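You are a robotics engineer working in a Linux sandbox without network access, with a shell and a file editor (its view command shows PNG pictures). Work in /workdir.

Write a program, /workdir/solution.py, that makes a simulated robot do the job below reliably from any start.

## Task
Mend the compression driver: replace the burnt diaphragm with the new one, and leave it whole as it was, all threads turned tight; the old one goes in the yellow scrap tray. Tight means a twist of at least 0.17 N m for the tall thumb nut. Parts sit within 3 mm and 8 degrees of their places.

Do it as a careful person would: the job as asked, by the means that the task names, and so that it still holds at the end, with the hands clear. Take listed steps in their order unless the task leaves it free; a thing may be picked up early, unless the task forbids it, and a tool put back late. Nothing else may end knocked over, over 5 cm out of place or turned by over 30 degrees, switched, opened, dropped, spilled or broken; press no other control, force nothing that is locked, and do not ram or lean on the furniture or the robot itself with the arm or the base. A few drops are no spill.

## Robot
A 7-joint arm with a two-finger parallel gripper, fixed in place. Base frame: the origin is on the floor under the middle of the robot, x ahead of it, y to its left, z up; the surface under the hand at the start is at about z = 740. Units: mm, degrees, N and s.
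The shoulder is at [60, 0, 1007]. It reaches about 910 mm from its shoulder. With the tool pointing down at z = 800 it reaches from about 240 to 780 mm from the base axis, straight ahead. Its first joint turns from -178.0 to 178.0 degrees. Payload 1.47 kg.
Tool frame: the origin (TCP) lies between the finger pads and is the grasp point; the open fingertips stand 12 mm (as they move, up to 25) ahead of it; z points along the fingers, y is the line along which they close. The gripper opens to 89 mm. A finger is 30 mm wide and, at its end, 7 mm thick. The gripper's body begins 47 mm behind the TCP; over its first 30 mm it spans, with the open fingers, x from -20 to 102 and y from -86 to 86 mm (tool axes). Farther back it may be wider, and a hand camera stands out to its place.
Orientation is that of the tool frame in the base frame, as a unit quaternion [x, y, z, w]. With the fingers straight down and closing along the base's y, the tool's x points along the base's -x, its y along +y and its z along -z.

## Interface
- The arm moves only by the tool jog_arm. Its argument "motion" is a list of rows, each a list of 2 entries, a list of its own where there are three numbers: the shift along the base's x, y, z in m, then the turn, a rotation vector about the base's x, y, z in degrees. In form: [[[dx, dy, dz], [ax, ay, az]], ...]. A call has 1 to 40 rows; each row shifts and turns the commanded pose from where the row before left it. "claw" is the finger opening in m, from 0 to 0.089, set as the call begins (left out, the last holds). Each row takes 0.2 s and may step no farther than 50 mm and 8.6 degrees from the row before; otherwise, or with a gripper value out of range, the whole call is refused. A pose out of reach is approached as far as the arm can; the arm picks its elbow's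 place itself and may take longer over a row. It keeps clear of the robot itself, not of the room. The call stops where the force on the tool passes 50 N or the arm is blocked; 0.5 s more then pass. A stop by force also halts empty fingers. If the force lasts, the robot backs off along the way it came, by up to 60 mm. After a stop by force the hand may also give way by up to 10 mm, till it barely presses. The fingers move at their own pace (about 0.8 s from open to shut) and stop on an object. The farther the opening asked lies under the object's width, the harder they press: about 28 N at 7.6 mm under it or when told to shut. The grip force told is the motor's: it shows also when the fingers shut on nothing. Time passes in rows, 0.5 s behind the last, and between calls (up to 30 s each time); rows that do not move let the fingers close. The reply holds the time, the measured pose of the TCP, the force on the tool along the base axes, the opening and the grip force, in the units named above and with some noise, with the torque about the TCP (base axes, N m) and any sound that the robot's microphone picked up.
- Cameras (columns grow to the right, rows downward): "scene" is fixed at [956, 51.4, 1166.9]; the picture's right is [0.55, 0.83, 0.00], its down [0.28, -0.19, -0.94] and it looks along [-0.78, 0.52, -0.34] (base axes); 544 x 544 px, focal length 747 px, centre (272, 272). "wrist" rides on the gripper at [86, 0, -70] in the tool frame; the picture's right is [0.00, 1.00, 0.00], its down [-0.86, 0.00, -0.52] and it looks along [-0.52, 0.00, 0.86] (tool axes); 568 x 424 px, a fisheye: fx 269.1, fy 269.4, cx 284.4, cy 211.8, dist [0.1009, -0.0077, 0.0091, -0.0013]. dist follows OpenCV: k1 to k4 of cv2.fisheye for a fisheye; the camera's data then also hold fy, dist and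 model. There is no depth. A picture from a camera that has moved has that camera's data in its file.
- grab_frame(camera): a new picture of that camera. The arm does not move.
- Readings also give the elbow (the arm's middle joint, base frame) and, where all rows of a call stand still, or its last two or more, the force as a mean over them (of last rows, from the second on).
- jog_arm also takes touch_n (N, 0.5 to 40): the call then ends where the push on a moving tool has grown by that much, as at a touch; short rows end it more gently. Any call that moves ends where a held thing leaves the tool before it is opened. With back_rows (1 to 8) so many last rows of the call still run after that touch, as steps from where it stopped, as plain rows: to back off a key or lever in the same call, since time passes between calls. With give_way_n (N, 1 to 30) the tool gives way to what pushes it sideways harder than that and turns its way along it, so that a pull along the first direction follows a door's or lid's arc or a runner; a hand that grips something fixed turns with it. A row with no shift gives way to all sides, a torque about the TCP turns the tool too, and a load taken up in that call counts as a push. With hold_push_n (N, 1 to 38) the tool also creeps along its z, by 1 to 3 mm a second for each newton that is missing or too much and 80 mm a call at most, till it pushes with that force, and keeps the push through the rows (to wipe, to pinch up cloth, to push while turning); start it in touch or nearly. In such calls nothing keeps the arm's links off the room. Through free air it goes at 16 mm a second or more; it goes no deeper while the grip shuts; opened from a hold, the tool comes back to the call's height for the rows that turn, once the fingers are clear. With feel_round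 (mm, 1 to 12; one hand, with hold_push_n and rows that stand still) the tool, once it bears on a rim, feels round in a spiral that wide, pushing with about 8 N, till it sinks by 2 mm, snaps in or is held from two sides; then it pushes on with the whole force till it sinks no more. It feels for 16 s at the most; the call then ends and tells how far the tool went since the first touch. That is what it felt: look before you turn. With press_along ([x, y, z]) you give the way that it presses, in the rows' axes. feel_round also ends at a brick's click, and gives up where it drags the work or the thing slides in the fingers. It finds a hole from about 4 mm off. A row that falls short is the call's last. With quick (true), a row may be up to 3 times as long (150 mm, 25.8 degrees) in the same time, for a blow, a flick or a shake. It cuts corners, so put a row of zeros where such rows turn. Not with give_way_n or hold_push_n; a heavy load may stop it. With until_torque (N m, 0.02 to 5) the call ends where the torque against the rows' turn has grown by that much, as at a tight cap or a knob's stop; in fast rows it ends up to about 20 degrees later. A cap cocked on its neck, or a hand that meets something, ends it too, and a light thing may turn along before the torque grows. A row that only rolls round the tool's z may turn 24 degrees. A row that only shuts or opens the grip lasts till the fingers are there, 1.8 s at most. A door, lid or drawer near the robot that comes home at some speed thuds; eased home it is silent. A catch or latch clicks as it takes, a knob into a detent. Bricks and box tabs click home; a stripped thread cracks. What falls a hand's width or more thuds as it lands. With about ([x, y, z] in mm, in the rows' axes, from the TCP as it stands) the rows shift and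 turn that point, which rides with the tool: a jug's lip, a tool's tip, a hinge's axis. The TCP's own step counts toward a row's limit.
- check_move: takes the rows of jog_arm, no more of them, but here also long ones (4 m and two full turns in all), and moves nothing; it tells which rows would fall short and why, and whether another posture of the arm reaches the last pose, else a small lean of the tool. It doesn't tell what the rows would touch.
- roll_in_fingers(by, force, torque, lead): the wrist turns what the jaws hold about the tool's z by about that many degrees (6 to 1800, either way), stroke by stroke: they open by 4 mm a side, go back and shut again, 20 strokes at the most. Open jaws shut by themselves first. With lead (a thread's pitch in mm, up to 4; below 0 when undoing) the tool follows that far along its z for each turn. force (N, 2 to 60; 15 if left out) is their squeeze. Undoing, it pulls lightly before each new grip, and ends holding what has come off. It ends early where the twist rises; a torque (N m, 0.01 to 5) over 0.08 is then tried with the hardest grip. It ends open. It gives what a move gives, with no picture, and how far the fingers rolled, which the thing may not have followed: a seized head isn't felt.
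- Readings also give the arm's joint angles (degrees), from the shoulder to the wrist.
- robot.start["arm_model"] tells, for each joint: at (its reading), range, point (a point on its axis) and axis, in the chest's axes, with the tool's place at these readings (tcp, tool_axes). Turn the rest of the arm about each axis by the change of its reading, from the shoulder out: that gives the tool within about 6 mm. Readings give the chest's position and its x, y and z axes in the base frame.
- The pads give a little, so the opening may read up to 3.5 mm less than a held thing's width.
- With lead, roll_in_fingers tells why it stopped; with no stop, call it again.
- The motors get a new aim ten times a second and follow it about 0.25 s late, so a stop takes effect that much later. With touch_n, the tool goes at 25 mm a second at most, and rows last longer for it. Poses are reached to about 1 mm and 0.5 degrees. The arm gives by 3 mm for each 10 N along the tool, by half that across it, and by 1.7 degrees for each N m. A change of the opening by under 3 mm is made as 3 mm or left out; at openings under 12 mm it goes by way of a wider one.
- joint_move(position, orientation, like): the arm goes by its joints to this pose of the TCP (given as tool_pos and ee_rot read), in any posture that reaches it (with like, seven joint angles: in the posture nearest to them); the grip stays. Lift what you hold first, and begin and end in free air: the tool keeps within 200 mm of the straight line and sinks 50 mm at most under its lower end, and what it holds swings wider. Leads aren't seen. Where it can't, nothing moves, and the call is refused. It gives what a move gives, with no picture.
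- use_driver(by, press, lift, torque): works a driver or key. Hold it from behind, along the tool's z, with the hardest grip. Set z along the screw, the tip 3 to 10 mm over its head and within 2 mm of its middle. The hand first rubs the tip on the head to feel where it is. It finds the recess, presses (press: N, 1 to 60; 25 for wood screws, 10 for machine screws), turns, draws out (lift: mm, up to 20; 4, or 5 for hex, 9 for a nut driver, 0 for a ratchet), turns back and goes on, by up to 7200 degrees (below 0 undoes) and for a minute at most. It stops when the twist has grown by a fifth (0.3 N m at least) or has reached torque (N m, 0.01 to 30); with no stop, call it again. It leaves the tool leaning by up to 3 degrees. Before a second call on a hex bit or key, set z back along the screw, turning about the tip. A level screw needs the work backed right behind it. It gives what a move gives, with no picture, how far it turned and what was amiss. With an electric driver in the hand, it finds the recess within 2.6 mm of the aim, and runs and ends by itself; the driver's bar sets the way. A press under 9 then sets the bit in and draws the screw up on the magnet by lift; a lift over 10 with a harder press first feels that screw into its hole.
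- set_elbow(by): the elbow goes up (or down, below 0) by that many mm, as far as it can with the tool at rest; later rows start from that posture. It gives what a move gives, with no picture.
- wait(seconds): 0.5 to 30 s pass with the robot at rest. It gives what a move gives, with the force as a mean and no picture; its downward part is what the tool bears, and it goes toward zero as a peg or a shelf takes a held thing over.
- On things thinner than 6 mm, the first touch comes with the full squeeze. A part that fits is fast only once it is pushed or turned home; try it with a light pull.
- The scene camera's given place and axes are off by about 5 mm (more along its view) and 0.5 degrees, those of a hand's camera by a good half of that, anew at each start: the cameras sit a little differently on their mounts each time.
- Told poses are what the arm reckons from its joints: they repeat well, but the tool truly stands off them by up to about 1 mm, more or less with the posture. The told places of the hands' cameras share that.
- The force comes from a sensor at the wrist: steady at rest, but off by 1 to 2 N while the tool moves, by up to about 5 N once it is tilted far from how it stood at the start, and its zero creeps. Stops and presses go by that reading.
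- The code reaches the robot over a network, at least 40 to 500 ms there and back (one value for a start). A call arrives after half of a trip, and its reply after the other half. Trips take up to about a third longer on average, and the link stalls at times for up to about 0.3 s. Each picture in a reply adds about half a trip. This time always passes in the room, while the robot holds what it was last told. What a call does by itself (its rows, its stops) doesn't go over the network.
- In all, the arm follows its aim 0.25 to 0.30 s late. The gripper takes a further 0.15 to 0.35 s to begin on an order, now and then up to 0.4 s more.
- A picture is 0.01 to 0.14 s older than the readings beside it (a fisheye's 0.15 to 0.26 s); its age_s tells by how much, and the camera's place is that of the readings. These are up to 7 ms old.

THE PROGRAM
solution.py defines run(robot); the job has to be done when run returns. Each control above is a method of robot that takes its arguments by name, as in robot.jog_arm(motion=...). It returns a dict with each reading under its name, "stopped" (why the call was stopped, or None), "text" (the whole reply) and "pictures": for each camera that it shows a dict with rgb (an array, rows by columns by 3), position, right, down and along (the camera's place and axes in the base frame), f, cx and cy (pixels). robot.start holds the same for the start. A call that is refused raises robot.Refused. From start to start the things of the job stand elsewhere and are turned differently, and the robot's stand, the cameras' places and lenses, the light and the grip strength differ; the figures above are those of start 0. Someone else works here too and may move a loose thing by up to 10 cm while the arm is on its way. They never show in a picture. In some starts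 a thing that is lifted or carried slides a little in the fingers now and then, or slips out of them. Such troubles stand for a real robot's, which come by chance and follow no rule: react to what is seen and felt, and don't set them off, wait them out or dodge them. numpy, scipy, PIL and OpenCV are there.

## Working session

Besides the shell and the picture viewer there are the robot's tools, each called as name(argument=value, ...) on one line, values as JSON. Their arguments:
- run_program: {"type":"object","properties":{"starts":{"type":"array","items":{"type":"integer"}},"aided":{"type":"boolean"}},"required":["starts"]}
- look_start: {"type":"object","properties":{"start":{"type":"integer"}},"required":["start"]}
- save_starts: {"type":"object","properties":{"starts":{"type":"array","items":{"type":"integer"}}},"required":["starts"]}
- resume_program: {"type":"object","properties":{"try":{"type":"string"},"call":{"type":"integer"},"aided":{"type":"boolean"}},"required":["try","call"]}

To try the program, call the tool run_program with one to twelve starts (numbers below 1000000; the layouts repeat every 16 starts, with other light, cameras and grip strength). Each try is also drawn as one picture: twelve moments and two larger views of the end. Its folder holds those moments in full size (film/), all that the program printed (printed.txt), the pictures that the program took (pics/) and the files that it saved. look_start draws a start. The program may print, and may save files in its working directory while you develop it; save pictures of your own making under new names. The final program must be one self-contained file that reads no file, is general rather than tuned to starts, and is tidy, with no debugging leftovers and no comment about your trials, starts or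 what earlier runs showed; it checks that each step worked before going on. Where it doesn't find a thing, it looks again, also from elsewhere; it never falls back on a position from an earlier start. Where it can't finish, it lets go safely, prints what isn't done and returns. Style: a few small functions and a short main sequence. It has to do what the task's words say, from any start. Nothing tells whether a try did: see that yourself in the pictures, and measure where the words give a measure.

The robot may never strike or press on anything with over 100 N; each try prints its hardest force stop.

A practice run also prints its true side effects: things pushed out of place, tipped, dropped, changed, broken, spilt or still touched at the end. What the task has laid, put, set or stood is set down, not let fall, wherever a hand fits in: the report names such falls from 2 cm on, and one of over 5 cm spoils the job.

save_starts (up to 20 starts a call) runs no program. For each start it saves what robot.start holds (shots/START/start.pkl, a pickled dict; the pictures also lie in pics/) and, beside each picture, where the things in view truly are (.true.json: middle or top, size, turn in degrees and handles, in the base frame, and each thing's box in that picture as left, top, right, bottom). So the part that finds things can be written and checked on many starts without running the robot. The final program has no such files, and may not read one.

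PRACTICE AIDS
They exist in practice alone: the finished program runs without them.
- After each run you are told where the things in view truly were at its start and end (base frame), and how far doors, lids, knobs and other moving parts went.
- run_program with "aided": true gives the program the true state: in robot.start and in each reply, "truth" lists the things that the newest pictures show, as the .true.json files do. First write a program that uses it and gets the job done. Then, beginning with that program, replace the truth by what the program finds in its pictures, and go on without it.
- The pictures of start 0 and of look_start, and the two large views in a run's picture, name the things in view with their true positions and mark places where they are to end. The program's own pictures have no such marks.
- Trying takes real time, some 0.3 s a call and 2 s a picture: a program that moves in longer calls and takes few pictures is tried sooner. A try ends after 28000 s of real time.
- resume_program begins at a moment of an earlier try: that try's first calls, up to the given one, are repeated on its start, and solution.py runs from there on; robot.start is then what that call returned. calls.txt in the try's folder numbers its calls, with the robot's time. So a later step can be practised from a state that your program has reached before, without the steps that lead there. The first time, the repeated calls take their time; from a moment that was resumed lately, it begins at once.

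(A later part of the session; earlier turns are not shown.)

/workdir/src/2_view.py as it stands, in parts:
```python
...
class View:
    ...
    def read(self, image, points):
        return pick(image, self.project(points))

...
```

```bash
cd /workdir && cat > dev/sum.py <<'EOF'
import sys,re,glob
for d in sorted(glob.glob('/workdir/runs/%s_*'%sys.argv[1])):
    try: L=open(d+'/log.txt').read()
    except OSError: continue
    tw=[]
    for m in re.finditer(r'## tight nut \d \S+ \[([^]]*)\]',L): tw.append(sorted(map(float,m[1].split()))[-2])
    on=re.findall(r'## on nut \d (\S+) (\d)',L); off=re.findall(r'## off nut \d (\S+)',L)
    ring=re.findall(r'## locate new diaphragm last .*fit \[([^]]*)\] (\S+)',L); seat=re.findall(r'## seat \[([^]]*)\]',L)
    rs=''
    if ring and seat:
        a=list(map(float,ring[-1][0].split())); b=list(map(float,seat[-1].split())); rs='ring %.1f %.1f %.1f %.1f'%(a[0]-b[0],a[1]-b[1],a[2]-b[2],(a[5]-b[5]+90)%180-90)
    sh=[float(x) for x in re.findall(r'## locate .*\] (\S+)\n',L)]
    print(d.split('start')[1],'tw',tw,'on',[int(float(a)) for a,_ in on],rs,'feel',L.count("feel_round"),'low',sum(s<.62 for s in sh),'chk',L.count(' check '),'jm',L.count(' join '),'grabs',L.count('## grab'),'starts',L.count('## start'),'snd',len(re.findall('thud|crack',L)))
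EOF
python3 dev/sum.py 028
```

```text
120 tw [0.27, 0.27, 0.25, 0.24] on [2119, 2124, 2114, 2125] ring 0.1 -0.3 0.2 0.4 feel 2 low 0 chk 0 jm 0 grabs 8 starts 4 snd 0
121 tw [0.24, 0.27, 0.32, 0.32] on [2126, 2123, 2122, 2120] ring -0.5 -0.2 0.1 -0.3 feel 6 low 2 chk 0 jm 0 grabs 11 starts 4 snd 0
122 tw [0.24, 0.26, 0.24, 0.28] on [2125, 2119, 2116, 2126] ring -0.4 0.0 0.0 0.2 feel 0 low 0 chk 0 jm 0 grabs 8 starts 5 snd 0
123 tw [] on []  feel 0 low 0 chk 0 jm 0 grabs 0 starts 0 snd 0
124 tw [0.24, 0.24, 0.24, 0.28] on [2109, 2123, 2108, 2122] ring 0.1 -0.5 0.3 0.2 feel 0 low 0 chk 0 jm 0 grabs 8 starts 4 snd 0
125 tw [0.27, 0.26, 0.25, 0.25] on [2116, 2118, 2128, 2115] ring 0.2 -0.1 -0.1 0.0 feel 0 low 0 chk 0 jm 0 grabs 8 starts 4 snd 0
126 tw [0.26, 0.27, 0.24, 0.24] on [2113, 2111, 2118, 2113] ring -0.1 -0.1 0.6 -0.1 feel 1 low 1 chk 0 jm 0 grabs 8 starts 4 snd 0
127 tw [0.3, 0.25, 0.26, 0.24] on [2130, 2118, 2118, 2116] ring -0.3 -0.1 0.0 0.5 feel 0 low 0 chk 328 jm 0 grabs 8 starts 4 snd 0
```

```bash
cd /workdir && wc -l src/* && cat src/1_head* src/3_arm* src/4_room*
```

```text
  114 src/1_head.py
  266 src/2_view.py
  136 src/3_arm.py
  335 src/4_room.py
  295 src/5_parts.py
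  145 src/6_nuts.py
   49 src/7_fallen.py
   41 src/9_main.py
 1381 total
"""Mends the compression driver: nuts and cover off, diaphragm changed, cover and nuts back on."""
import copy
import math
import re
from collections import namedtuple
from contextlib import suppress
from functools import cache
from itertools import product

import cv2
import numpy as np
from scipy.optimize import least_squares, minimize
from scipy.spatial.transform import Rotation

BENCH = 740.0                     # nominal height of the bench top
SHOULDER = np.array([60.0, 0.0])
UP = np.array([0.0, 0.0, 1.0])
ORIGIN = np.zeros(6)


class Trouble(Exception):
    """A step did not work and could not be put right."""


class Slipped(Exception):
    """The held part has left the fingers."""


# ---------------------------------------------------------------- geometry

def wrap(angle, period=360.0):
    return (angle + period / 2) % period - period / 2


def heading(v):
    return math.degrees(math.atan2(v[1], v[0]))


def polar(radius, angle, z=0.0):
    a = np.radians(angle)
    return np.stack(np.broadcast_arrays(radius * np.cos(a), radius * np.sin(a), z), -1)


def spin(yaw):
    return Rotation.from_euler("z", yaw, degrees=True).as_matrix()


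def turn(rotvec):
    return Rotation.from_rotvec(rotvec, degrees=True).as_matrix()


def at(p, z):
    return np.array([p[0], p[1], z], float)


def lattice(*axes):
    return np.stack(np.meshgrid(*axes, indexing="ij"), -1).reshape(-1, len(axes))


def ramp(x, low, high):
    return np.clip((x - low) / (high - low), 0, 1)


def fingertip(gap):
    """How far the fingertips stand ahead of the TCP at this opening."""
    return float(np.interp(gap, [0, 25, 34, 55, 70, 89], [24.3, 25.0, 24.5, 22.1, 18.7, 12.0]))


def frame(pose):
    """Axes of a pose: x, y, z, lean about x and y, heading."""
    return turn([pose[3], pose[4], 0]) @ spin(pose[5])


def upright(p, z, yaw):
    return np.array([p[0], p[1], z, 0, 0, yaw], float)


def leaning(p, lean, way, yaw):
    """A pose whose top leans by an angle toward a heading."""
    return np.r_[p[:3], polar(lean, way + 90)[:2], yaw]


def placed(pose, points):
    return pose[:3] + points @ frame(pose).T


def pose_of(origin, axes, near):
    """The pose with these axes, its heading counted on from near."""
    up = axes[:, 2]
    lean = np.cross(UP, up) * math.degrees(math.acos(min(up[2], 1))) / max(np.hypot(*up[:2]), 1e-9)
    return np.r_[origin, lean[:2], near + wrap(heading(turn(-lean) @ axes[:, 0]) - near)]


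def carried(pose, start, end):
    """Where a pose gets to when it rides along with another from start to end."""
    change = frame(end) @ frame(start).T
    return pose_of(end[:3] + change @ (pose[:3] - start[:3]), change @ frame(pose), pose[5] + end[5] - start[5])


def raised(pose, by):
    return pose + np.r_[by * UP, 0, 0, 0]


def apart(p, q):
    return np.linalg.norm(np.subtract(p[..., :2], q[..., :2]), axis=-1)


def tilt(pose):
    return math.hypot(pose[3], pose[4])


def bearing(p):
    return heading(np.asarray(p)[:2] - SHOULDER)


# ---------------------------------------------------------------- the arm

SQUEEZE = 12.0                    # the opening asked lies this far under a held thing's width
SHORT = "out of reach"


def rows(poses):
    """The shifts and turns that lead from each pose to the next."""
    return [[((b - a)[:3] / 1000).tolist(), Rotation.from_matrix(frame(b) @ frame(a).T).as_rotvec(degrees=True).round(5).tolist()]
            for a, b in zip(poses, poses[1:])]


class Arm:
    """Moves the tool between poses; keeps the pose it was last told and the width of what it holds."""

    def __init__(self, robot):
        self.robot, self.aim, self.width, self.tare = robot, np.zeros(6), None, np.zeros(3)
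        self.note(robot.start)
        self.aim[5] = bearing(self.pos) - self.joints[6]
        self.aim = self.pose()

    def note(self, reply):
        self.reply, self.joints = reply, reply["joint angles"]
        self.stopped = reply["stopped"] or (SHORT if SHORT in reply["text"] else None)
        if "near the robot's body" in reply["text"]:
            self.stopped = SHORT
        self.pos, self.gap = np.array(reply["tool_pos"], float), reply["finger_gap"]
        self.axes = Rotation.from_quat(reply["ee_rot"]).as_matrix()
        self.force = np.array(reply.get("mean force", reply["ft_force"]), float) - self.tare
        self.twist = reply["moment"][2]

    def pose(self):
        return pose_of(self.pos, self.axes * [1, -1, -1], self.aim[5])

    def steps(self, stations, step=35.0):
        """Poses from the aim through the stations, each within a row of the one before."""
        poses = [self.aim]
        for station in stations:
            change = station - poses[-1]
            swing = np.linalg.norm(change[3:]) / (7.2 if change[:5].any() else 24)
            poses += list(np.linspace(poses[-1], station, 1 + math.ceil(max(np.linalg.norm(change[:3]) / step, swing)))[1:])
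        return poses

    def reaches(self, stations):
        poses = self.steps(stations)
        return "fall short" not in self.robot.check_move(motion=rows(poses[::math.ceil(len(poses) / 39)] + poses[-1:]))["text"]

    def go(self, *stations, step=35.0, grip=None, rest=0, **options):
        """Moves through the stations, after setting the grip; tells whether it got to the end."""
        poses = self.steps(stations, step)
        if grip is not None:
            poses, options["claw"] = poses[:1] * 3 + poses, min(grip, 89) / 1000
        poses += poses[-1:] * max(rest, 2 - len(poses))
        for first in range(0, len(poses) - 1, 40):
            part = poses[first:first + 41]
            self.note(self.robot.jog_arm(motion=rows(part), **options))
            self.aim = part[-1].copy()
            if self.stopped:
                self.resume(part)
            if self.width and (self.gap < self.width - 4 or "left the tool" in (self.stopped or "")):
                self.width = None
                raise Slipped
            if self.stopped:
                return False
        return True

    def resume(self, poses):
        """Takes up the aim where a call was stopped on its way through the poses."""
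        row = re.search(r"row (\d+)", self.reply["text"])
        self.aim = poses[min(int(row[1]), len(poses) - 1) if row else -1].copy()
        moved = (np.ptp(poses, axis=0) > 1e-6) | ("on the row's line" not in self.stopped)
        self.aim[moved] = self.pose()[moved]

    def shift(self, by, **options):
        return self.go(self.aim + np.r_[by, np.zeros(6 - len(by))], **options)

    def raise_elbow(self):
        """Brings the elbow back up into the arm's plane, from which moves and turns let it wander."""
        if abs(self.joints[2]) > 30:
            self.note(self.robot.set_elbow(by=300))

    def is_twisted(self):
        """Whether the wrist's range of turn is no longer centred on the arm."""
        return abs(wrap(bearing(self.aim) - self.aim[5] - self.joints[6])) > 25

    def untwist(self):
        """Takes up the plain posture by a joint move, which may swing wide."""
        way = bearing(self.aim)
        plain = upright(SHOULDER + polar(380, way)[:2], self.aim[2], way)
        quaternion = Rotation.from_matrix(frame(plain) * [1, -1, -1]).as_quat()
        with suppress(self.robot.Refused):
            self.note(self.robot.joint_move(position=plain[:3].tolist(), orientation=quaternion.tolist(), like=[way, 0, 0, 110, 0, 70, 0]))
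            self.aim = plain

    def grasp(self, width):
        """Shuts the fingers on a thing of this width; tells whether it is between them."""
        self.go(grip=width - SQUEEZE, rest=2)
        self.width = self.gap if abs(self.gap - width) < 3.5 else None
        return self.width is not None

    def release(self, gap):
        self.width = None
        self.stand(grip=gap)

    def stand(self, grip=None):
        """Comes to rest in free air, where the force is nought and the aim agrees with the measured position."""
        self.go(grip=grip, rest=2)
        self.tare = self.tare + self.force
        if np.linalg.norm(self.aim[:3] - self.pos) > 1.5:
            self.aim[:3] = self.pos

    def rest(self):
        """Stands still for a moment; tells the twist on the tool."""
        self.go()
        return self.twist

    def settle(self, target):
        """Brings the measured position close to the target's, in free air."""
        self.go(target, rest=2)
        for _ in range(2):
            if apart(target, self.pos) > 0.6:
                self.shift(0.7 * at(target[:3] - self.pos, 0), rest=2)

    def touch_down(self, lowest, push=3.0):
        """Goes down slowly until the tool bears on something; tells whether it does."""
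        return not self.shift((lowest - self.aim[2]) * UP, step=2.0, touch_n=push)

    def feel_round(self):
        self.go(rest=4, hold_push_n=6, feel_round=4, press_along=[0, 0, -1])
        self.aim = self.pose()

    def photograph(self, mount):
        self.stand()
        picture = self.robot.grab_frame(camera="wrist")["pictures"]["wrist"]
        return View(picture, self.pos, self.axes, self.gap, mount)


# ---------------------------------------------------------------- the things

STUDS = polar(46.65, [45, 135, 225, 315])         # in the driver's frame
PINS = polar(38.9, [45, 135, 225, 315])           # in the parking plate's frame
PLATE_TOP, TRAY_FLOOR, DRIVER_TOP, FLANGE_TOP, KNOB_TOP, NUT_TOP = 8.2, 4.0, 50.0, 58.0, 87.4, 100.0
NUTS = ["nut 1", "nut 2", "nut 3", "nut 4"]

NUT_HEAD = np.vstack([rim(41.9 * UP, 12.5, FAR), rim(29.6 * UP, 12.5, NEAR), rim(41.8 * UP, 2.6)])
CLOSED_DRIVER = np.vstack([NUT_HEAD + np.r_[stud + FLANGE_TOP * UP, 0, 0, 0, 0] for stud in STUDS]
                          + [rim(57.6 * UP, 57.2, FAR), rim(73.1 * UP, 33)])
PLATE = np.vstack([square(PLATE_TOP * UP, 100, FAR), square(0 * UP, 100, NEAR)]
                  + [rim(screw, 3.7) for screw in lattice([-43, 43], [-43, 43], [PLATE_TOP])]
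                  + [rim(pin + 20.2 * UP, 1.15, FAR) for pin in PINS])
LOCATING_PINS = np.vstack([rim(polar(22.6, angle, 56), 1.3) for angle in (90, 270)])

# Edges that show at any turn, edges that tell the turn, the turn after which it looks the same;
# the least tilt that pictures can tell; its radius and height; the TCP's height and the opening when it is held.
Part = namedtuple("Part", "outline marks period wobble radius top grip width")
DIAPHRAGM = Part(np.vstack([rim(8.9 * UP, 27.85, FAR), rim(9.3 * UP, 27.5, NEAR), rim(0.7 * UP, 27.7, NEAR), rim(9.9 * UP, 18, NEAR)]),
                 np.vstack([rim(polar(22.87, angle, 8.9), 2.1) for angle in (90, 270)]
                           + [square(polar(22.8, angle, 10), 6.2) for angle in (0, 180)]), 180, 2.5, 28, 10, 24.2, 55.3)
PARTS = {
    "new diaphragm": DIAPHRAGM,
    "burnt diaphragm": DIAPHRAGM,
    "cover": Part(np.vstack([rim(8.3 * UP, 56.8, FAR), rim(0 * UP, 56.8, NEAR), rim(22.9 * UP, 32.9), rim(36.3 * UP, 17.85)]),
                  np.vstack([rim(stud + 8.3 * UP, 3.8) for stud in STUDS]), 90, 1.5, 57, 23, 48.6, 36.0),
    "nut": Part(np.vstack([NUT_HEAD, rim(41.2 * UP, 11.8, NEAR), rim(0 * UP, 5.8, NEAR)]), None, None, 5, 12.5, 42, 55.0, 24.8),
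    "driver": Part(rim(DRIVER_TOP * UP, 58.4), np.vstack([rim(stud + 66.9 * UP, 1.5, FAR) for stud in STUDS]), 90, 9, 60, 50, None, None),
}


def edges(part):
    return part.outline if part.marks is None else np.vstack([part.outline, part.marks])


def posts_at(points, radius, top):
    return [[p[0], p[1], top, radius] for p in points]


# each thing as upright cylinders: x, y, top, radius
POSTS = {
    "driver": [[0, 0, DRIVER_TOP, 60]] + posts_at(STUDS, 2.5, 67),
    "cover": [[0, 0, 8.3, 57], [0, 0, 23, 33], [0, 0, 37.4, 18]],
    "new diaphragm": [[0, 0, 10, 28], [0, 0, 16, 14]],
    "burnt diaphragm": [[0, 0, 10, 28], [0, 0, 16, 14]],
    "nut": [[0, 0, 42, 12.5]],
    "stand": [[0, 0, 11, 22]],
    "plate": posts_at(lattice(*[np.linspace(-42, 42, 8)] * 2), 9, PLATE_TOP) + posts_at(PINS, 2, 20.2),
    "tray": posts_at(np.vstack([lattice([-63, 63], np.linspace(-53, 53, 16)), lattice(np.linspace(-63, 63, 18), [-53, 53])]), 4, 29),
}


def hand_points(gap):
    """Points on the outside of the hand, with z up from the TCP."""
    inner = gap / 2
    boxes = [([-15, 15], [inner, inner + 7], [-fingertip(gap)]), ([-17, 17], [inner, inner + 14], [13 - fingertip(gap), 15]),
             ([-12, 12], [inner, inner + 22], [20]), ([-10, 10], [inner, 53 + 0.4 * gap], [45, 65]), ([-28, 28], [0, 52], [47]),
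             ([-38, 38], [0, 54], [110, 170]), ([-58, -40], [0, 16], [82, 127]), ([75, 108], [0, 16], [66, 100]), ([-45, 45], [0, 45], [230, 290])]
    half = np.vstack([lattice(np.linspace(*x, 5), np.linspace(*y, 3), z) for x, y, z in boxes])
    return np.vstack([half, half * [1, -1, 1]])


# ---------------------------------------------------------------- the room

MARGIN = 10.0                                     # kept between the hand and the leaflet or wall
BERTH, LOW_BERTH = 22.0, 12.0                     # kept from all things on the way, with an empty hand and with a load


class Room:
    """What is known of the bench, and moves that keep clear of all that stands on it."""

    def __init__(self, arm):
        self.arm, self.mount, self.level = arm, np.zeros(6), BENCH
        self.wood, self.leaflet, self.overview = None, None, []
        self.inward, self.depth = None, None      # the way across the bench, and its front edge and the wall along that way
        self.places = {}                          # the pose of each thing that is not in the hand
        self.held, self.hold = None, None         # the part in the hand, and its pose there

    def load(self):
        return PARTS[kind(self.held)] if self.arm.width else None

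    def look(self):
        view = self.arm.photograph(self.mount)
        if self.wood is not None:
            self.prepare(view)
        return view

    def prepare(self, view):
        view.paint(self.wood)
        if self.leaflet is not None:
            across = np.linspace(-214, 214, 9)
            view.hide(placed(self.leaflet, np.vstack([sheet(*lattice(across, np.linspace(0, 310, 7)).T), lattice(across, [190], [0])])))

    def floor(self, p, but=None):
        """The height of what a part would stand on at a point."""
        posts = self.posts(but)
        return posts[(apart(posts, p) < posts[:, 3]) & (posts[:, 3] > 5), 2].max()

    def posts(self, but=None):
        """The bench and the things on it as rows of x, y, top and radius."""
        shapes = [(pose, np.array(POSTS[kind(name)], float)) for name, pose in self.places.items() if name != but]
        return np.vstack([[0, 0, self.level, 2000]] + [np.c_[placed(pose, shape[:, :3]), shape[:, 3]] for pose, shape in shapes])

    def body(self, gap):
        """Points on the hand at this opening, and on the part that it holds."""
        load = [placed(self.hold, self.load().outline[::3, :3])] if self.load() else []
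        return np.vstack([hand_points(gap)] + load)

    def clearance(self, poses, points):
        """How far these points of the hand stay from the leaflet and the wall at each pose."""
        points = np.array([placed(pose, points) for pose in poses])
        least = np.full(len(poses), 500.0)
        if self.leaflet is not None:
            x, y, z = np.moveaxis((points - self.leaflet[:3]) @ frame(self.leaflet), 2, 0)
            outside = np.stack([abs(x) - 210, np.max([0.5 * z - 0.866 * y, z - 265, y - 193], 0)])
            least = (np.linalg.norm(np.maximum(outside, 0), axis=0) + np.minimum(outside.max(0), 0)).min(1)
        if self.depth is not None:
            least = np.minimum(least, (self.depth[1] - points @ self.inward).min(1))
        return least

    def space(self, poses, points, above, but=None):
        """How far, sideways, these points of the hand stay from all that reaches up to them."""
        posts, least = self.posts(but), []
        for pose in poses:
            spots = placed(pose, points)
            spots = spots[spots[:, 2] < posts[:, 2].max() + above, None]
            least.append(np.where(spots[..., 2] < posts[:, 2] + above, apart(spots, posts) - posts[:, 3], 99).min(initial=99))
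        return np.array(least)

    def path(self, route, points):
        """Poses in short steps along a route, each high enough for these points to pass over all that is near.

        A load goes slowly and no higher than it must, so that it would not fall far.
        """
        step, berth = (14, LOW_BERTH) if self.load() else (25, BERTH)
        legs = [np.linspace(a, b, 1 + math.ceil(max(apart(a, b) / step, np.linalg.norm((b - a)[3:]) / 7, 1))) for a, b in zip(route, route[1:])]
        poses, posts = np.vstack([route[:1]] + [leg[1:] for leg in legs]), self.posts()
        posts[0, 2] += 6
        lacks = [np.where(apart(spots, posts) < posts[:, 3] + berth, posts[:, 2] + berth - spots[..., 2], -999).max()
                 for spots in (placed(pose, points[points[:, 2] < 130])[:, None] for pose in poses)]
        steps = abs(np.arange(len(poses)) - np.arange(len(poses))[:, None])
        lowest = (poses[:, 2] + lacks - 20 * np.maximum(steps - 1, 0)).max(1)
        poses[:, 2] = lowest if self.load() else np.maximum(lowest, poses[:, 2])
        return poses

    def routes(self, start, goal, points):
        """Paths clear of the leaflet and the wall, with any load over the bench: the lowest and straightest first."""
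        routes = [[start, goal], [start, np.r_[start[:3], goal[3:]], goal], [start, np.r_[goal[:3], start[3:]], goal]]
        depths, inward = np.array([start[:3], goal[:3]]) @ self.inward, np.r_[self.inward, 0, 0, 0]
        for away in (20, 50, 90, 140):
            corners = np.array([start, goal]) - np.outer(depths - depths.min() + away - 15, inward)
            routes += [[start, (start + goal) / 2 - 1.5 * away * inward, goal], [start, *corners, goal]]
        paths = cache(lambda k: self.path(routes[k], points))
        for floor, k in product((0, 120, 170, 240), range(len(routes))):
            poses = np.maximum(paths(k), np.r_[-np.inf, -np.inf, self.level + floor, [-np.inf] * 3])
            wrist = 175 - abs(poses[:, 5] - [bearing(pose) for pose in poses])
            inside = poses[:, :3] @ self.inward - self.depth[0] if self.load() else np.full(len(poses), 99)
            needs = ((self.clearance(poses, points), 25), (apart(poses, SHOULDER), 240), (wrist, 15), (inside, 70))
            if all(has.min() >= min(need, has[0] - 3, has[-1] - 3) for has, need in needs):
                yield [*poses, goal]
        yield [np.r_[pose[:2], self.level + 360, pose[3:]] for pose in (start, goal)] + [goal]

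    def follow(self, goal, grip=None):
        """Goes by the first route that the arm can take; tells whether there is one."""
        arm = self.arm
        route = next(filter(arm.reaches, self.routes(arm.aim, goal, self.body(max(arm.gap, grip or 0)))), None)
        if route and not arm.go(*route, grip=grip) and arm.stopped != SHORT:
            raise Trouble("the hand met something on its way")
        return route is not None and not arm.stopped

    def straighten(self):
        """Puts the arm's posture right, if need be high over the bench and away from the wall."""
        arm = self.arm
        arm.raise_elbow()
        if arm.is_twisted():
            high = np.r_[SHOULDER + polar(380, bearing(arm.aim))[:2], self.level + 360, arm.aim[3:]]
            if not self.follow(high):
                arm.shift((high[2] - arm.aim[2]) * UP, touch_n=10)
            if arm.pos[2] > self.level + 300:
                arm.untwist()

    def travel(self, goal, grip=None):
        """Goes over and round all that is in the way to the goal; tells whether the arm reaches it."""
        points = self.body(grip or self.arm.gap)
        if self.clearance([goal], points) < 0 or self.space([goal], points, -3) < 0:
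            return False
        for attempt in range(2):
            if attempt or not (self.load() or tilt(self.arm.aim) > 3):
                self.straighten()
            if self.follow(goal, grip):
                if not self.load():
                    self.arm.raise_elbow()
                return True
        return False

    def lookouts(self, p, rise, ahead, points):
        """The poses, by heading, from which the camera can look at a point; higher and farther out where room is short."""
        for extra in (0, 25, 50, 100, 200):
            over = p + rise * UP + extra * (UP - self.inward / 2)
            poses = np.array([upright(over - polar(ahead, yaw), over[2], yaw) for yaw in bearing(p) + np.arange(-150, 151, 10.0)])
            radius = apart(poses, SHOULDER)
            free = (self.clearance(poses, points) > 1.5 * MARGIN) & (self.space(poses, points, 12) > 12)
            free &= (radius > 210) & (radius < 705 - (over[2] - BENCH - 120) / 3)
            if free.sum() >= 6:
                return poses[free]
        raise Trouble("the hand has no room to look")

    def look_round(self, p, *plan):
        """Pictures of a point, each from a height and a distance, at headings spread as widely as there is room."""
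        arm, part, views = self.arm, self.load(), []
        gap = 70 if part is None else arm.gap
        for k, (rise, ahead) in enumerate(plan):
            poses = self.lookouts(p, rise, ahead, self.body(gap))
            if not views:
                flip = abs(poses[0, 5] - arm.aim[5]) > abs(poses[-1, 5] - arm.aim[5])
            share = np.linspace(0.15, 0.85, len(plan))[::-1 if flip else 1][k]
            yaw = poses[round(share * (len(poses) - 1)), 5] if len(plan) > 1 else arm.aim[5]
            for pose in poses[np.argsort(abs(poses[:, 5] - yaw))[:16:5]]:
                if self.travel(pose, grip=gap if abs(arm.gap - gap) > 3 else None):
                    break
            views.append(self.look())
            if part is not None:
                views[-1].hide(placed(carried(self.hold, ORIGIN, arm.pose()), part.outline[:, :3] * [1.1, 1.1, 1]))
        return views

    def assemble(self, driver):
        """Notes where the parts of the closed driver are."""
        self.places.update({"driver": driver, "burnt diaphragm": raised(driver, DRIVER_TOP), "cover": raised(driver, DRIVER_TOP)})
        self.places.update({nut: upright(stud, driver[2] + FLANGE_TOP, 0) for nut, stud in zip(NUTS, placed(driver, STUDS))})


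def overlook(room, direction):
    """Pictures from high up, all round a place near enough to the robot to be clear of any wall."""
    arm, height, radius = room.arm, BENCH + 330, 390
    side = math.copysign(1, arm.aim[5] - bearing(arm.aim))
    arc = np.linspace([np.linalg.norm(arm.aim[:2] - SHOULDER), bearing(arm.aim), arm.aim[5]], [radius, direction, direction + 135 * side], 5)
    arc[1:, 0] = np.minimum(arc[1:, 0], max(arc[0, 0] - 60, radius))
    if not arm.go(*[upright(SHOULDER + polar(r, a)[:2], height, yaw) for r, a, yaw in arc], step=45):
        raise Trouble("the hand met something on its way")
    views = []
    for yaw in (135, 60, -60, -135):
        arm.go(upright(arm.aim, height, direction + side * yaw))
        views.append(room.look())
    return views


def survey(room):
    """Looks over the bench from above until the driver, plate, diaphragm and tray are all seen."""
    scene, views, found = room.arm.robot.start["pictures"]["scene"], [], {}
    wanted = {"cover": BENCH + DRIVER_TOP, "plate": BENCH, "new diaphragm": BENCH, "tray": BENCH}
    middle = scene["position"] + scene["along"] * (BENCH + 50 - scene["position"][2]) / scene["along"][2]
    room.arm.go(upright(room.arm.aim, BENCH + 330, room.arm.aim[5]), grip=89)
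    for direction in bearing(middle) + np.array([0, 30, -30, 65, -65]):
        views += overlook(room, direction)
        near = at(SHOULDER + polar(500, direction)[:2], BENCH)
        if room.wood is None:
            room.wood = np.median(np.vstack([view.warm_pixels() for view in views]), 0)
        for view in views:
            view.paint(room.wood)
        room.leaflet = find_leaflet(views[-4:], near) if room.leaflet is None else room.leaflet
        for view in views:
            room.prepare(view)
        for name, level in wanted.items():
            if found.get(name) is None:
                found[name] = spot(name, views, near, level, 650)
        missing = [name for name in wanted if found[name] is None]
        if room.leaflet is not None and not missing:
            break
    if missing:
        raise Trouble("did not find the " + " or the ".join(missing))
    room.places, room.overview = found, views
    room.assemble(upright(found["cover"], BENCH, 0))
    stand = spot("stand", views, found["plate"], BENCH, 300)
    if stand is not None:
        room.places["stand"] = stand
    room.places["plate"], _ = fit_part(views, PLATE, found["plate"], [10, 10, 0.01, 0.01, 0.01, 8])
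    find_edges(room)


def find_edges(room):
    """Finds the bench's front edge and its back edge, behind which the wall stands."""
    middle = np.mean([pose[:3] for pose in room.places.values()], 0)
    ground, wood, _ = mosaic(room.overview, "wood", middle, BENCH, 450, 5)
    bench = ground[cv2.erode((wood > 0.5).astype(np.uint8), np.ones((3, 3))) > 0]
    back = room.leaflet[5] + 90 if room.leaflet is not None else bearing(middle)
    room.inward = polar(1, back + wrap(room.places["plate"][5] - back, 90))
    behind_things = max(pose[:3] @ room.inward for pose in room.places.values()) + 60
    front, rear = np.percentile(bench @ room.inward, [1, 99.5])
    room.depth = front, max(rear + 10, behind_things)
    LOG("edges", room.inward, front, rear)


def calibrate(room):
    """Finds the closed driver exactly, and with it how the camera really sits on the hand."""
    arm, driver = room.arm, room.places["driver"]
    views = room.look_round(driver[:3] + NUT_TOP * UP, (45, 20), (55, 80), (100, 5), (45, 20))
    driver = spot("cover", views, driver, room.level + DRIVER_TOP, 150)
    if driver is None:
        raise Trouble("lost sight of the driver")
    tops = [placed(upright(driver, room.level + NUT_TOP, yaw), STUDS[:, None] + polar(8, np.arange(0, 360, 45))) for yaw in range(0, 90, 3)]
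    yaw = 3 * np.argmax([sum(view.read(view.maps["black"], top).sum() for view in views) for top in tops])
    fit, share = fit_part(views, CLOSED_DRIVER, upright(driver, room.level, yaw), [10, 10, 10, 0.01, 0.01, 5], room.mount, (12, 8, 5, 3, 2))
    LOG("calib", driver, fit, share)
    if share < 0.45:
        raise Trouble("could not make out the driver's nuts")
    driver, room.mount = fit[:6], fit[6:]
    poses = np.array([upright(driver, driver[2] + KNOB_TOP + 25, yaw) for yaw in driver[5] + np.arange(-360, 361, 90) if abs(yaw - bearing(driver)) < 150])
    knob = poses[np.argmax(np.minimum(room.clearance(poses, hand_points(0)), 30) - abs(poses[:, 5] - arm.aim[5]) / 50)]
    if not (room.travel(raised(knob, 10), grip=0) and arm.touch_down(knob[2] - 13)):
        raise Trouble("did not feel the driver where it was seen")
    room.level = arm.pos[2] - fingertip(0) - KNOB_TOP
    room.mount[2] += driver[2] - room.level
    room.assemble(upright(driver, room.level, driver[5]))
    LOG("level", room.level, room.mount)
    arm.shift(35 * UP)


def find_plate(room):
    """Finds the plate with the pins on which the nuts wait; the first stud is the nearest to it and the first pin the farthest off."""
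    for rise in (60, 90, 50):
        plate = room.places["plate"]
        views = room.look_round(plate[:3] + PLATE_TOP * UP, (rise, 30), (rise + 10, 50), (rise, 30))
        rough = spot("plate", views, plate, room.level, 40)
        plate, share = fit_part(views, PLATE, plate if rough is None else rough, [5, 5, 0.3, 0.01, 0.01, 5])
        LOG("plate", plate, share)
        if share > 0.4:
            driver = room.places["driver"]
            way = heading(plate - driver) - heading(STUDS[0])
            room.places["plate"] = upright(plate, plate[2], way + wrap(plate[5] - way, 90))
            room.assemble(upright(driver, driver[2], way + wrap(driver[5] - way, 90)))
            find_edges(room)
            return
    raise Trouble("could not make out the plate for the nuts")
```

```bash
cd /workdir && cat src/2_view* src/9_main* && cat dev/build.sh dev/wrap.py
```

```text
# ---------------------------------------------------------------- pictures

def pick(image, pixels):
    """The image's values at any array of pixel positions; zero outside."""
    flat = pixels.reshape(-1, 2).astype(np.float32)
    flat = np.pad(flat, ((0, 256 - len(flat) % 256), (0, 0))).reshape(-1, 256, 2)
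    values = cv2.remap(image, flat, None, cv2.INTER_LINEAR).reshape(-1, *image.shape[2:])
    return values[:pixels[..., 0].size].reshape(pixels.shape[:-1] + image.shape[2:])


class View:
    """A wrist picture with its camera model and colour maps."""

    def __init__(self, picture, tool_pos, tool_axes, gap, mount):
        self.picture, self.tool_pos, self.tool_axes = picture, tool_pos, tool_axes
        self.told_axes = Rotation.from_matrix(np.array([picture[k] for k in ("right", "down", "along")]).T).as_matrix()
        self.rgb = picture["rgb"].astype(np.float32)
        log = np.log(cv2.GaussianBlur(self.rgb, (0, 0), 0.7) + 8)
        self.tint = np.dstack([log[..., 0] - log[..., 1], log[..., 2] - log[..., 1], log[..., 1]])
        self.mount(mount)
        self.free = np.ones(self.rgb.shape[:2], np.float32)
        self.free[int(0.8 * len(self.free)):] = 0
        for side in (-1, 1):
            pad = lattice([-16.5, 16.5], [gap / 2 - 1, gap / 2 + 10], [fingertip(gap) + 1.5, -20])
            link = lattice([-20, 20], [gap / 2 + 2, gap / 2 + 22], [fingertip(gap) - 28, -47])
            for part in (pad, link):
                self.hide(tool_pos + part * [1, side, 1] @ tool_axes.T)

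    def mount(self, error):
        """Applies the camera's mounting error: a shift and a turn in tool axes."""
        self.origin = self.picture["position"] + self.tool_axes @ error[:3]
        self.axes = turn(self.tool_axes @ error[3:]) @ self.told_axes

    def project(self, points):
        q, c = (points - self.origin) @ self.axes, self.picture
        side = np.hypot(q[..., 0], q[..., 1]) + 1e-9
        angle = np.minimum(np.arctan2(side, q[..., 2]), 1.5)
        scale = angle * np.polyval([*c["dist"][::-1], 1], angle ** 2) / side
        return np.stack([c["cx"] + c["f"] * scale * q[..., 0], c["cy"] + c["fy"] * scale * q[..., 1]], -1) - 0.5

    def read(self, image, points):
        return pick(image, self.project(points))

    def hide(self, points):
        """Leaves out the pixels that a convex body covers."""
        cv2.fillConvexPoly(self.free, cv2.convexHull(self.project(points).astype(np.int32)), 0)

    def without(self, bodies):
        """The same view with these convex bodies left out."""
        view = copy.copy(self)
        view.free = self.free.copy()
        for body in bodies:
            view.hide(body)
        return view

    def matte(self):
        """The same view with highlights flattened and colours deepened, for the outline of bright metal."""
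        view, log = copy.copy(self), np.log(cv2.GaussianBlur(self.rgb, (0, 0), 0.7) + 8)
        light = log.mean(2, keepdims=True)
        view.rgb = np.exp(3 * (log - light) + np.minimum(light, np.median(light[self.free == self.free.max()]) - 0.5))
        return view

    def warm_pixels(self):
        """Tints of the pixels most likely to show the bench's wood."""
        pixels = self.tint[self.free > 0]
        pixels = pixels[pixels[:, 2] > np.median(pixels[:, 2]) - 0.5]
        warmth = pixels[:, 0] - pixels[:, 1]
        low, high = np.percentile(warmth, [60, 88])
        return pixels[(warmth > low) & (warmth < high)]

    def paint(self, wood):
        """Makes a soft map of each thing's colour, judged against the tint of the bench."""
        u, v, light = np.moveaxis(self.tint - wood, 2, 0)
        like_wood = (np.hypot(u, v) < 0.06) & (self.free > 0)
        light = light - np.median(light[like_wood] if like_wood.any() else light)
        maps = {
            "blue": ramp(v - u, 0.28, 0.42) * ramp(v, 0.12, 0.22) * ramp(light, 0.3, 0.1),
            "green": ramp(-u, 0.12, 0.2) * ramp(v + 0.5 * u, 0.06, -0.02),
            "red": ramp(u, 0.08, 0.2) * ramp(v + 0.5 * u, -0.02, 0.08),
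            "yellow": ramp(-v, 0.18, 0.32) * ramp(light, -0.3, 0.0) * ramp(u + 0.4 * v, 0.08, 0.0),
            "white": ramp(light, 0.1, 0.28) * ramp(np.hypot(u + 0.09, v - 0.11), 0.16, 0.09),
            "wood": ramp(np.hypot(u, v), 0.11, 0.06) * ramp(light, -0.9, -0.6),
            "brown": ramp(light, -0.25, -0.55) * ramp(u + 0.5 * v, -0.01, 0.04),
            "grey": ramp(np.hypot(u + 0.11, v - 0.08), 0.1, 0.06) * ramp(light, -0.9, -0.6),
            "black": ramp(light, -0.15, -0.5) * ramp(np.hypot(u + 0.11, v - 0.16), 0.17, 0.1),
        }
        self.maps = {name: image.astype(np.float32) for name, image in maps.items()}


# ---------------------------------------------------------------- rough search

def kind(name):
    return name.rstrip(" 1234")


def disc(inner, outer):
    return lambda x, y: (np.hypot(x, y) >= inner) & (np.hypot(x, y) <= outer)


def slab(length, width):
    return lambda x, y: (abs(x) <= length / 2) & (abs(y) <= width / 2)


# colour, height over the bench, where the colour is, its blurred border, its surroundings, turns to try
LOOKS = {
    "driver": ("grey", 50, disc(32, 55), disc(0, 64), disc(0, 80), [0]),
    "cover": ("blue", 16, disc(0, 50), disc(0, 66), disc(0, 85), [0]),
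    "new diaphragm": ("red", 10, disc(19, 26), disc(13, 33), disc(0, 42), [0]),
    "burnt diaphragm": ("brown", 10, disc(0, 26), disc(0, 33), disc(0, 42), [0]),
    "nut": ("black", 40, disc(4, 11), disc(0, 17), disc(0, 25), [0]),
    "stand": ("green", 10, disc(5, 19), disc(0, 24), disc(0, 30), [0]),
    "plate": ("green", 8, slab(97, 97), slab(104, 104), slab(125, 125), range(0, 90, 5)),
    "tray": ("yellow", 26, slab(124, 104), slab(140, 120), slab(165, 145), range(0, 180, 6)),
}


def mosaic(views, colour, near, z, span, cell):
    """A colour's map on a level plane: the plane's points, the map, and where nothing saw it."""
    steps = np.arange(-span, span + 0.1, cell)
    ground = lattice(near[0] + steps, near[1] + steps, [z]).reshape(len(steps), -1, 3)
    total, weight = 0, 1e-9
    for view in views:
        pixels = view.project(ground)
        sharpness = (300 / np.linalg.norm(ground - view.origin, axis=-1)) ** 4 * pick(view.free, pixels)
        total, weight = total + sharpness * pick(view.maps[colour], pixels), weight + sharpness
    return ground, (total / weight).astype(np.float32), (weight < 0.01).astype(np.float32)


def spots(name, views, near, levels, span):
    """Rough poses, with how well they match, of a thing that stands on one of these levels within span of a point."""
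    colour, height, inside, border, around, yaws = LOOKS[kind(name)]
    cell = float(np.clip(span / 100, 1, 4))
    steps, found = cell * np.arange(-int(110 / cell), int(110 / cell) + 1), []
    for level in levels:
        ground, seen, unseen = mosaic(views, colour, near, level + height, span + 110, cell)
        for yaw in yaws:
            x, y, _ = np.moveaxis((lattice(steps, steps, [0]) @ spin(yaw)).reshape(len(steps), -1, 3), 2, 0)
            full, empty = inside(x, y), around(x, y) & ~border(x, y)
            match = cv2.filter2D(seen, -1, full / full.sum() - 1.5 * empty / empty.sum()) - cv2.filter2D(unseen, -1, 0.3 * empty / empty.sum())
            peaks = (match > 0.2) & (match == cv2.dilate(match, np.ones((9, 9)))) & (apart(ground, near) <= span)
            found += [(score, upright(p, level, yaw)) for score, p in zip(match[peaks], ground[peaks])]
    return sorted(found, key=lambda sighting: -sighting[0])


def spot(name, views, near, level, span):
    """The rough pose of a thing that shows clearly, or None."""
    return next((pose for score, pose in spots(name, views, near, [level], span) if score > 0.45), None)


def sheet(across, up):
    """Points of the leaflet's leaning sheet, from the middle of its foot line."""
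    return np.stack(np.broadcast_arrays(across, up * 0.5, up * 0.866), -1)


def find_leaflet(views, near):
    """The pose of the leaflet's foot line, from where its white margins lie, or None."""
    across, up = np.linspace(-195, 195, 14), np.linspace(15, 290, 9)
    whites = [cv2.morphologyEx(cv2.blur(v.maps["white"] * v.free, (3, 3)), cv2.MORPH_CLOSE, np.ones((5, 5))) for v in views]

    def whiteness(poses, inset):
        q = np.vstack([sheet(across, inset), sheet(across, 305 - inset), sheet(210 - inset, up), sheet(inset - 210, up)])
        points = (upright([0, 0], BENCH, 0)[:3] + poses[:, None] * [1, 1, 0] + q[:, 2:] * UP
                  + polar(q[:, 0], poses[:, 2:]) + polar(q[:, 1], poses[:, 2:] + 90))
        return sum(view.read(white, points).mean(1) for view, white in zip(views, whites))

    def contrast(poses, width):
        return whiteness(poses, width) - whiteness(poses, -width)

    steps = np.arange(-400, 401, 25.0)
    poses = lattice(near[0] + steps, near[1] + steps, np.arange(-60, 61, 10.0))
    poses[:, 2] += np.degrees(np.arctan2(poses[:, 1], poses[:, 0] - SHOULDER[0])) - 90
    rough = np.concatenate([contrast(part, 18) for part in np.array_split(poses, 8)])
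    fits = []
    for pose in poses[np.argsort(-rough)[:4]]:
        for width in (12, 4):
            simplex = pose + np.vstack([np.zeros(3), np.diag([width, width, width / 3])])
            fit = minimize(lambda x: -contrast(x[None], width)[0], pose, method="Nelder-Mead",
                           options={"initial_simplex": simplex, "xatol": 0.5, "fatol": 0.005})
            pose = fit.x
        fits.append((-fit.fun, upright(pose, BENCH, pose[2])))
    score, pose = max(fits, key=lambda fit: fit[0])
    return pose if score > 0.3 else None


# ---------------------------------------------------------------- exact poses from edges

# Which part of an outline shows: the half near the eye, the far half from above or from beneath, all, or a cylinder's side.
NEAR, FAR, BENEATH, WHOLE, FLANK = 1, -1, -2, 0, 2


def rim(middle, radius, half=WHOLE):
    """Rows of point, outward direction and half along a level circle."""
    outward = polar(1, np.linspace(0, 360, int(np.clip(4 * radius, 16, 90)), endpoint=False))
    return np.c_[middle + radius * outward, outward, np.full(len(outward), half)]


def square(middle, size, half=WHOLE):
    """The same along a level square."""
    count = int(np.clip(size / 2, 3, 20))
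    side = lattice([size / 2], np.linspace(-0.35, 0.35, count) * size, [0])
    return np.vstack([np.c_[middle + side @ spin(a).T, np.tile(polar(1, a), (count, 1)), np.full(count, half)] for a in range(0, 360, 90)])


def flanks(bottom, top, radius):
    """Rows along the two sides of an upright cylinder, which turn with the eye."""
    return np.array([[x, 0, z, 0, 0, 0, FLANK] for x in (-radius, radius) for z in np.arange(bottom, top, 0.7)])


def match_edges(view, model, pose, reach):
    """For each model point in sight, the nearest strong edge across the outline."""
    eye = (view.origin - pose[:3]) @ frame(pose)
    facing, hidden = np.sum(model[:, 3:6] * (eye - model[:, :3]), 1), np.where(model[:, 2] < eye[2], BENEATH, FAR)
    model = model[(facing * model[:, 6] >= 0) & (model[:, 6] != hidden)]
    flank = model[:, 6:] == FLANK
    points = np.where(flank, model[:, :3] @ spin(heading(eye) + 90).T, model[:, :3])
    pixels = view.project(placed(pose, points))
    along = view.project(placed(pose, points + 0.1 * np.where(flank, UP, np.cross(UP, model[:, 3:6])))) - pixels
    along /= np.linalg.norm(along, axis=1, keepdims=True)
    normals, steps = along[:, ::-1] * [1, -1], np.arange(-reach - 1, reach + 1.01, 0.5)
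    lines = pixels[:, None] + steps[:, None] * normals[:, None]
    profile = np.sqrt(sum(pick(view.rgb, lines + s * along[:, None]) for s in (-0.8, 0, 0.8)) / 3 + 4)
    slope = np.linalg.norm(profile[:, 2:] - profile[:, :-2], axis=2)
    peak = (slope[:, 1:-1] >= slope[:, 2:]) & (slope[:, 1:-1] >= slope[:, :-2])
    best = (slope[:, 1:-1] * peak * np.exp(-0.5 * (steps[2:-2] / reach) ** 2)).argmax(1)
    before, top, after = (slope[np.arange(len(best)), best + k] for k in range(3))
    shift = steps[best + 2] + 0.25 * (after - before) / np.maximum(2 * top - before - after, 1e-6) * peak.any(1)
    shown = pick(view.free, lines).min(1) > 0.9
    return [part[shown] for part in (points, normals, pixels + shift[:, None] * normals, ramp(top, 0.25, 1) * peak.any(1))]


def fit_part(views, model, start, spread, mount=None, reaches=(8, 5, 3, 2), facing=0.0):
    """Fits a part's pose to its edges, and the camera's mounting error if given; also tells the share that fits.

    The spread says how far the pose may lie from the start, in axes that face a given way.
    """
    spread = np.r_[spread, [] if mount is None else [3, 3, 0.01, 0.3, 0.3, 0.3]]
    axes = spin(facing)

    def unpack(x):
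        x = x * spread
        pose = start + np.r_[axes @ x[:3], axes @ x[3:6]]
        return pose if mount is None else np.r_[pose, mount + x[6:]]

    def misses(fit):
        for view in views if mount is not None else ():
            view.mount(fit[6:])
        return np.concatenate([np.sum((view.project(placed(fit, points)) - targets) * normals, 1)
                               for view, (points, normals, targets, _) in zip(views, matches)])

    def cost(x):
        miss = misses(unpack(x))
        return np.r_[np.sqrt(weights) * miss / (1 + (5 * miss / reach) ** 2) ** 0.4, x]

    x = np.zeros(len(spread))
    for reach in reaches:
        matches = [match_edges(view, model, unpack(x)[:6], reach) for view in views]
        weights = np.concatenate([match[3] for match in matches])
        x = least_squares(cost, x, x_scale=np.minimum(1 / spread, 1), max_nfev=20).x
    return unpack(x), float(np.sum((abs(misses(unpack(x))) < 0.8) & (weights > 0.2)) / max(len(weights), 20))


def best_turn(views, marks, pose, turns):
    """The pose, turned by the angle at which its marks lie on the strongest edges."""
    poses = [pose + [0, 0, 0, 0, 0, angle] for angle in turns]
    return max(poses, key=lambda pose: sum(match_edges(view, marks, pose, 1)[3].sum() for view in views))


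# ---------------------------------------------------------------- the job

def withdraw(room):
    """Sets down whatever the hand still holds and lifts the hand clear."""
    arm = room.arm
    try:
        if arm.width:
            set_down(room, free_place(room, room.held))
    except (Trouble, Slipped):
        pass
    if arm.width:
        arm.width = None
        arm.touch_down(room.level + 15)
    arm.release(max(arm.gap + SLACK, 40))
    arm.go(upright(arm.aim, max(arm.aim[2], room.level + 220), arm.aim[5]), step=20)


def run(robot):
    room = Room(Arm(robot))
    near_first, crosswise = [NUTS[k] for k in (0, 1, 3, 2)], [NUTS[k] for k in (0, 2, 1, 3)]
    steps = [("find the things", survey), ("find the driver", calibrate), ("find the plate", find_plate),
             *[("take off " + nut, move, nut, parking_pin, unscrew) for nut in near_first],
             ("take off the cover", move, "cover", free_place),
             ("scrap the burnt diaphragm", move, "burnt diaphragm", tray_floor),
             ("see that it lies in the tray", move, "burnt diaphragm", tray_floor),
             ("put in the new diaphragm", move, "new diaphragm", diaphragm_seat),
             ("put the cover back", move, "cover", cover_seat),
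             *[("screw on " + nut, move, nut, own_stud, unscrew, screw_on) for nut in near_first[::-1]],
             *[("tighten " + nut, tighten, nut) for nut in crosswise]]
    for done, (_, step, *arguments) in enumerate(steps):
        try:
            LOG("=====", _, room.arm.reply["time_s"]); save(room, "room%02d.pkl" % done)
            step(room, *arguments)
        except (Trouble, robot.Refused) as trouble:
            print(f"stopped: {trouble}; not done:", ", ".join(step[0] for step in steps[done:]))
            break
    else:
        print("the driver is mended")
    withdraw(room)
#!/bin/bash
# usage: build.sh main.py  -> dev build
cd /workdir; cat src/[1-8]*.py ${1:-src/9_main.py} dev/wrap.py > solution.py; python3 -m py_compile solution.py && wc -l solution.py

# ---- development wrapper
import pickle, time, traceback
np.set_printoptions(precision=2, suppress=True, linewidth=220)
_log = open("log.txt", "w")
def LOG(*a):
    print("##", *[np.round(x, 2) if isinstance(x, (float, np.ndarray)) else x for x in a], file=_log, flush=True)
class Spy:
    def __init__(self, robot):
        self.robot, self.start, self.Refused, self.n, self.last = robot, robot.start, robot.Refused, 0, robot.start
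    def __getattr__(self, name):
        def call(**kw):
            r = getattr(self.robot, name)(**kw); self.n += 1
            if name == "grab_frame":
                pickle.dump((r, {k: v for k, v in self.last.items() if k != "pictures"}), open("v%03d.pkl" % self.n, "wb"))
                print(self.n, "picture", [(t["name"][:7], t["centre"], t.get("yaw"), t.get("tilt")) for t in r.get("truth", []) if "centre" in t and t["name"][:4] in ("comp","new ","driv","tall","burn")] or "", file=_log, flush=True)
            elif name == "check_move":
                if "fall short" in r["text"]: print(self.n, "check", len(kw["motion"]), r["text"][:200].replace("\n", " "), file=_log, flush=True)
            elif "tool_pos" in r:
                self.last = r
                R = Rotation.from_quat(r["ee_rot"]).as_matrix()
                m = np.array(kw["motion"]).sum(0) if "motion" in kw else np.zeros((2, 3))
                extra = [l for l in r["text"].split("\n") if l.split(":")[0] not in ("time_s","tool_pos","ee_rot","ft_force","mean force","moment","finger_gap","finger_force","joint angles","stops so far","elbow","chest position","chest axes") and not l.startswith(("joints allow","stopped"))]
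                print(self.n, r["time_s"], name[:4], np.round(m[0]*1000,1).tolist(), round(m[1][2]), {k: v for k, v in kw.items() if k != "motion"} or "", "->", r["tool_pos"], "%.1f" % heading(R[:, 0]), "F", r.get("mean force", r["ft_force"]), "M", r["moment"], "g", r["finger_gap"], r["finger_force"], "j", r["joint angles"][2], r["joint angles"][6], (r["stopped"] or "")[:70], extra or "", file=_log, flush=True)
            return r
        return call
_run = run
def run(robot):
    try:
        _run(Spy(robot))
    except Exception:
        traceback.print_exc(file=_log); _log.flush(); print('CRASHED', traceback.format_exc()[-250:])
def save(room, name="room.pkl"):
    pickle.dump({k: v for k, v in vars(room).items() if k not in ("arm",)} | {"overview": [(v.picture, v.tool_pos, v.tool_axes, 89) for v in room.overview] if name in ("room.pkl", "room03.pkl") else []}, open(name, "wb"))
def restore(robot, path):
    room = Room(Arm(robot)); d = pickle.load(open("/workdir/runs/" + path, "rb"))
    if isinstance(d, tuple): d = dict(zip(("mount", "level", "places", "leaflet", "wall", "wood"), d))
    if not d["overview"] and path[-10:-6] == "room": d["overview"] = pickle.load(open("/workdir/runs/" + path[:-6] + "03.pkl", "rb"))["overview"]
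    vars(room).update(d); room.overview = [View(*a, room.mount) for a in room.overview]
    for v in room.overview: room.prepare(v)
    if room.depth is None: find_edges(room)
    if room.arm.reply["finger_force"] > 10 and room.arm.gap > 5: room.arm.width = room.arm.gap
    return room
```

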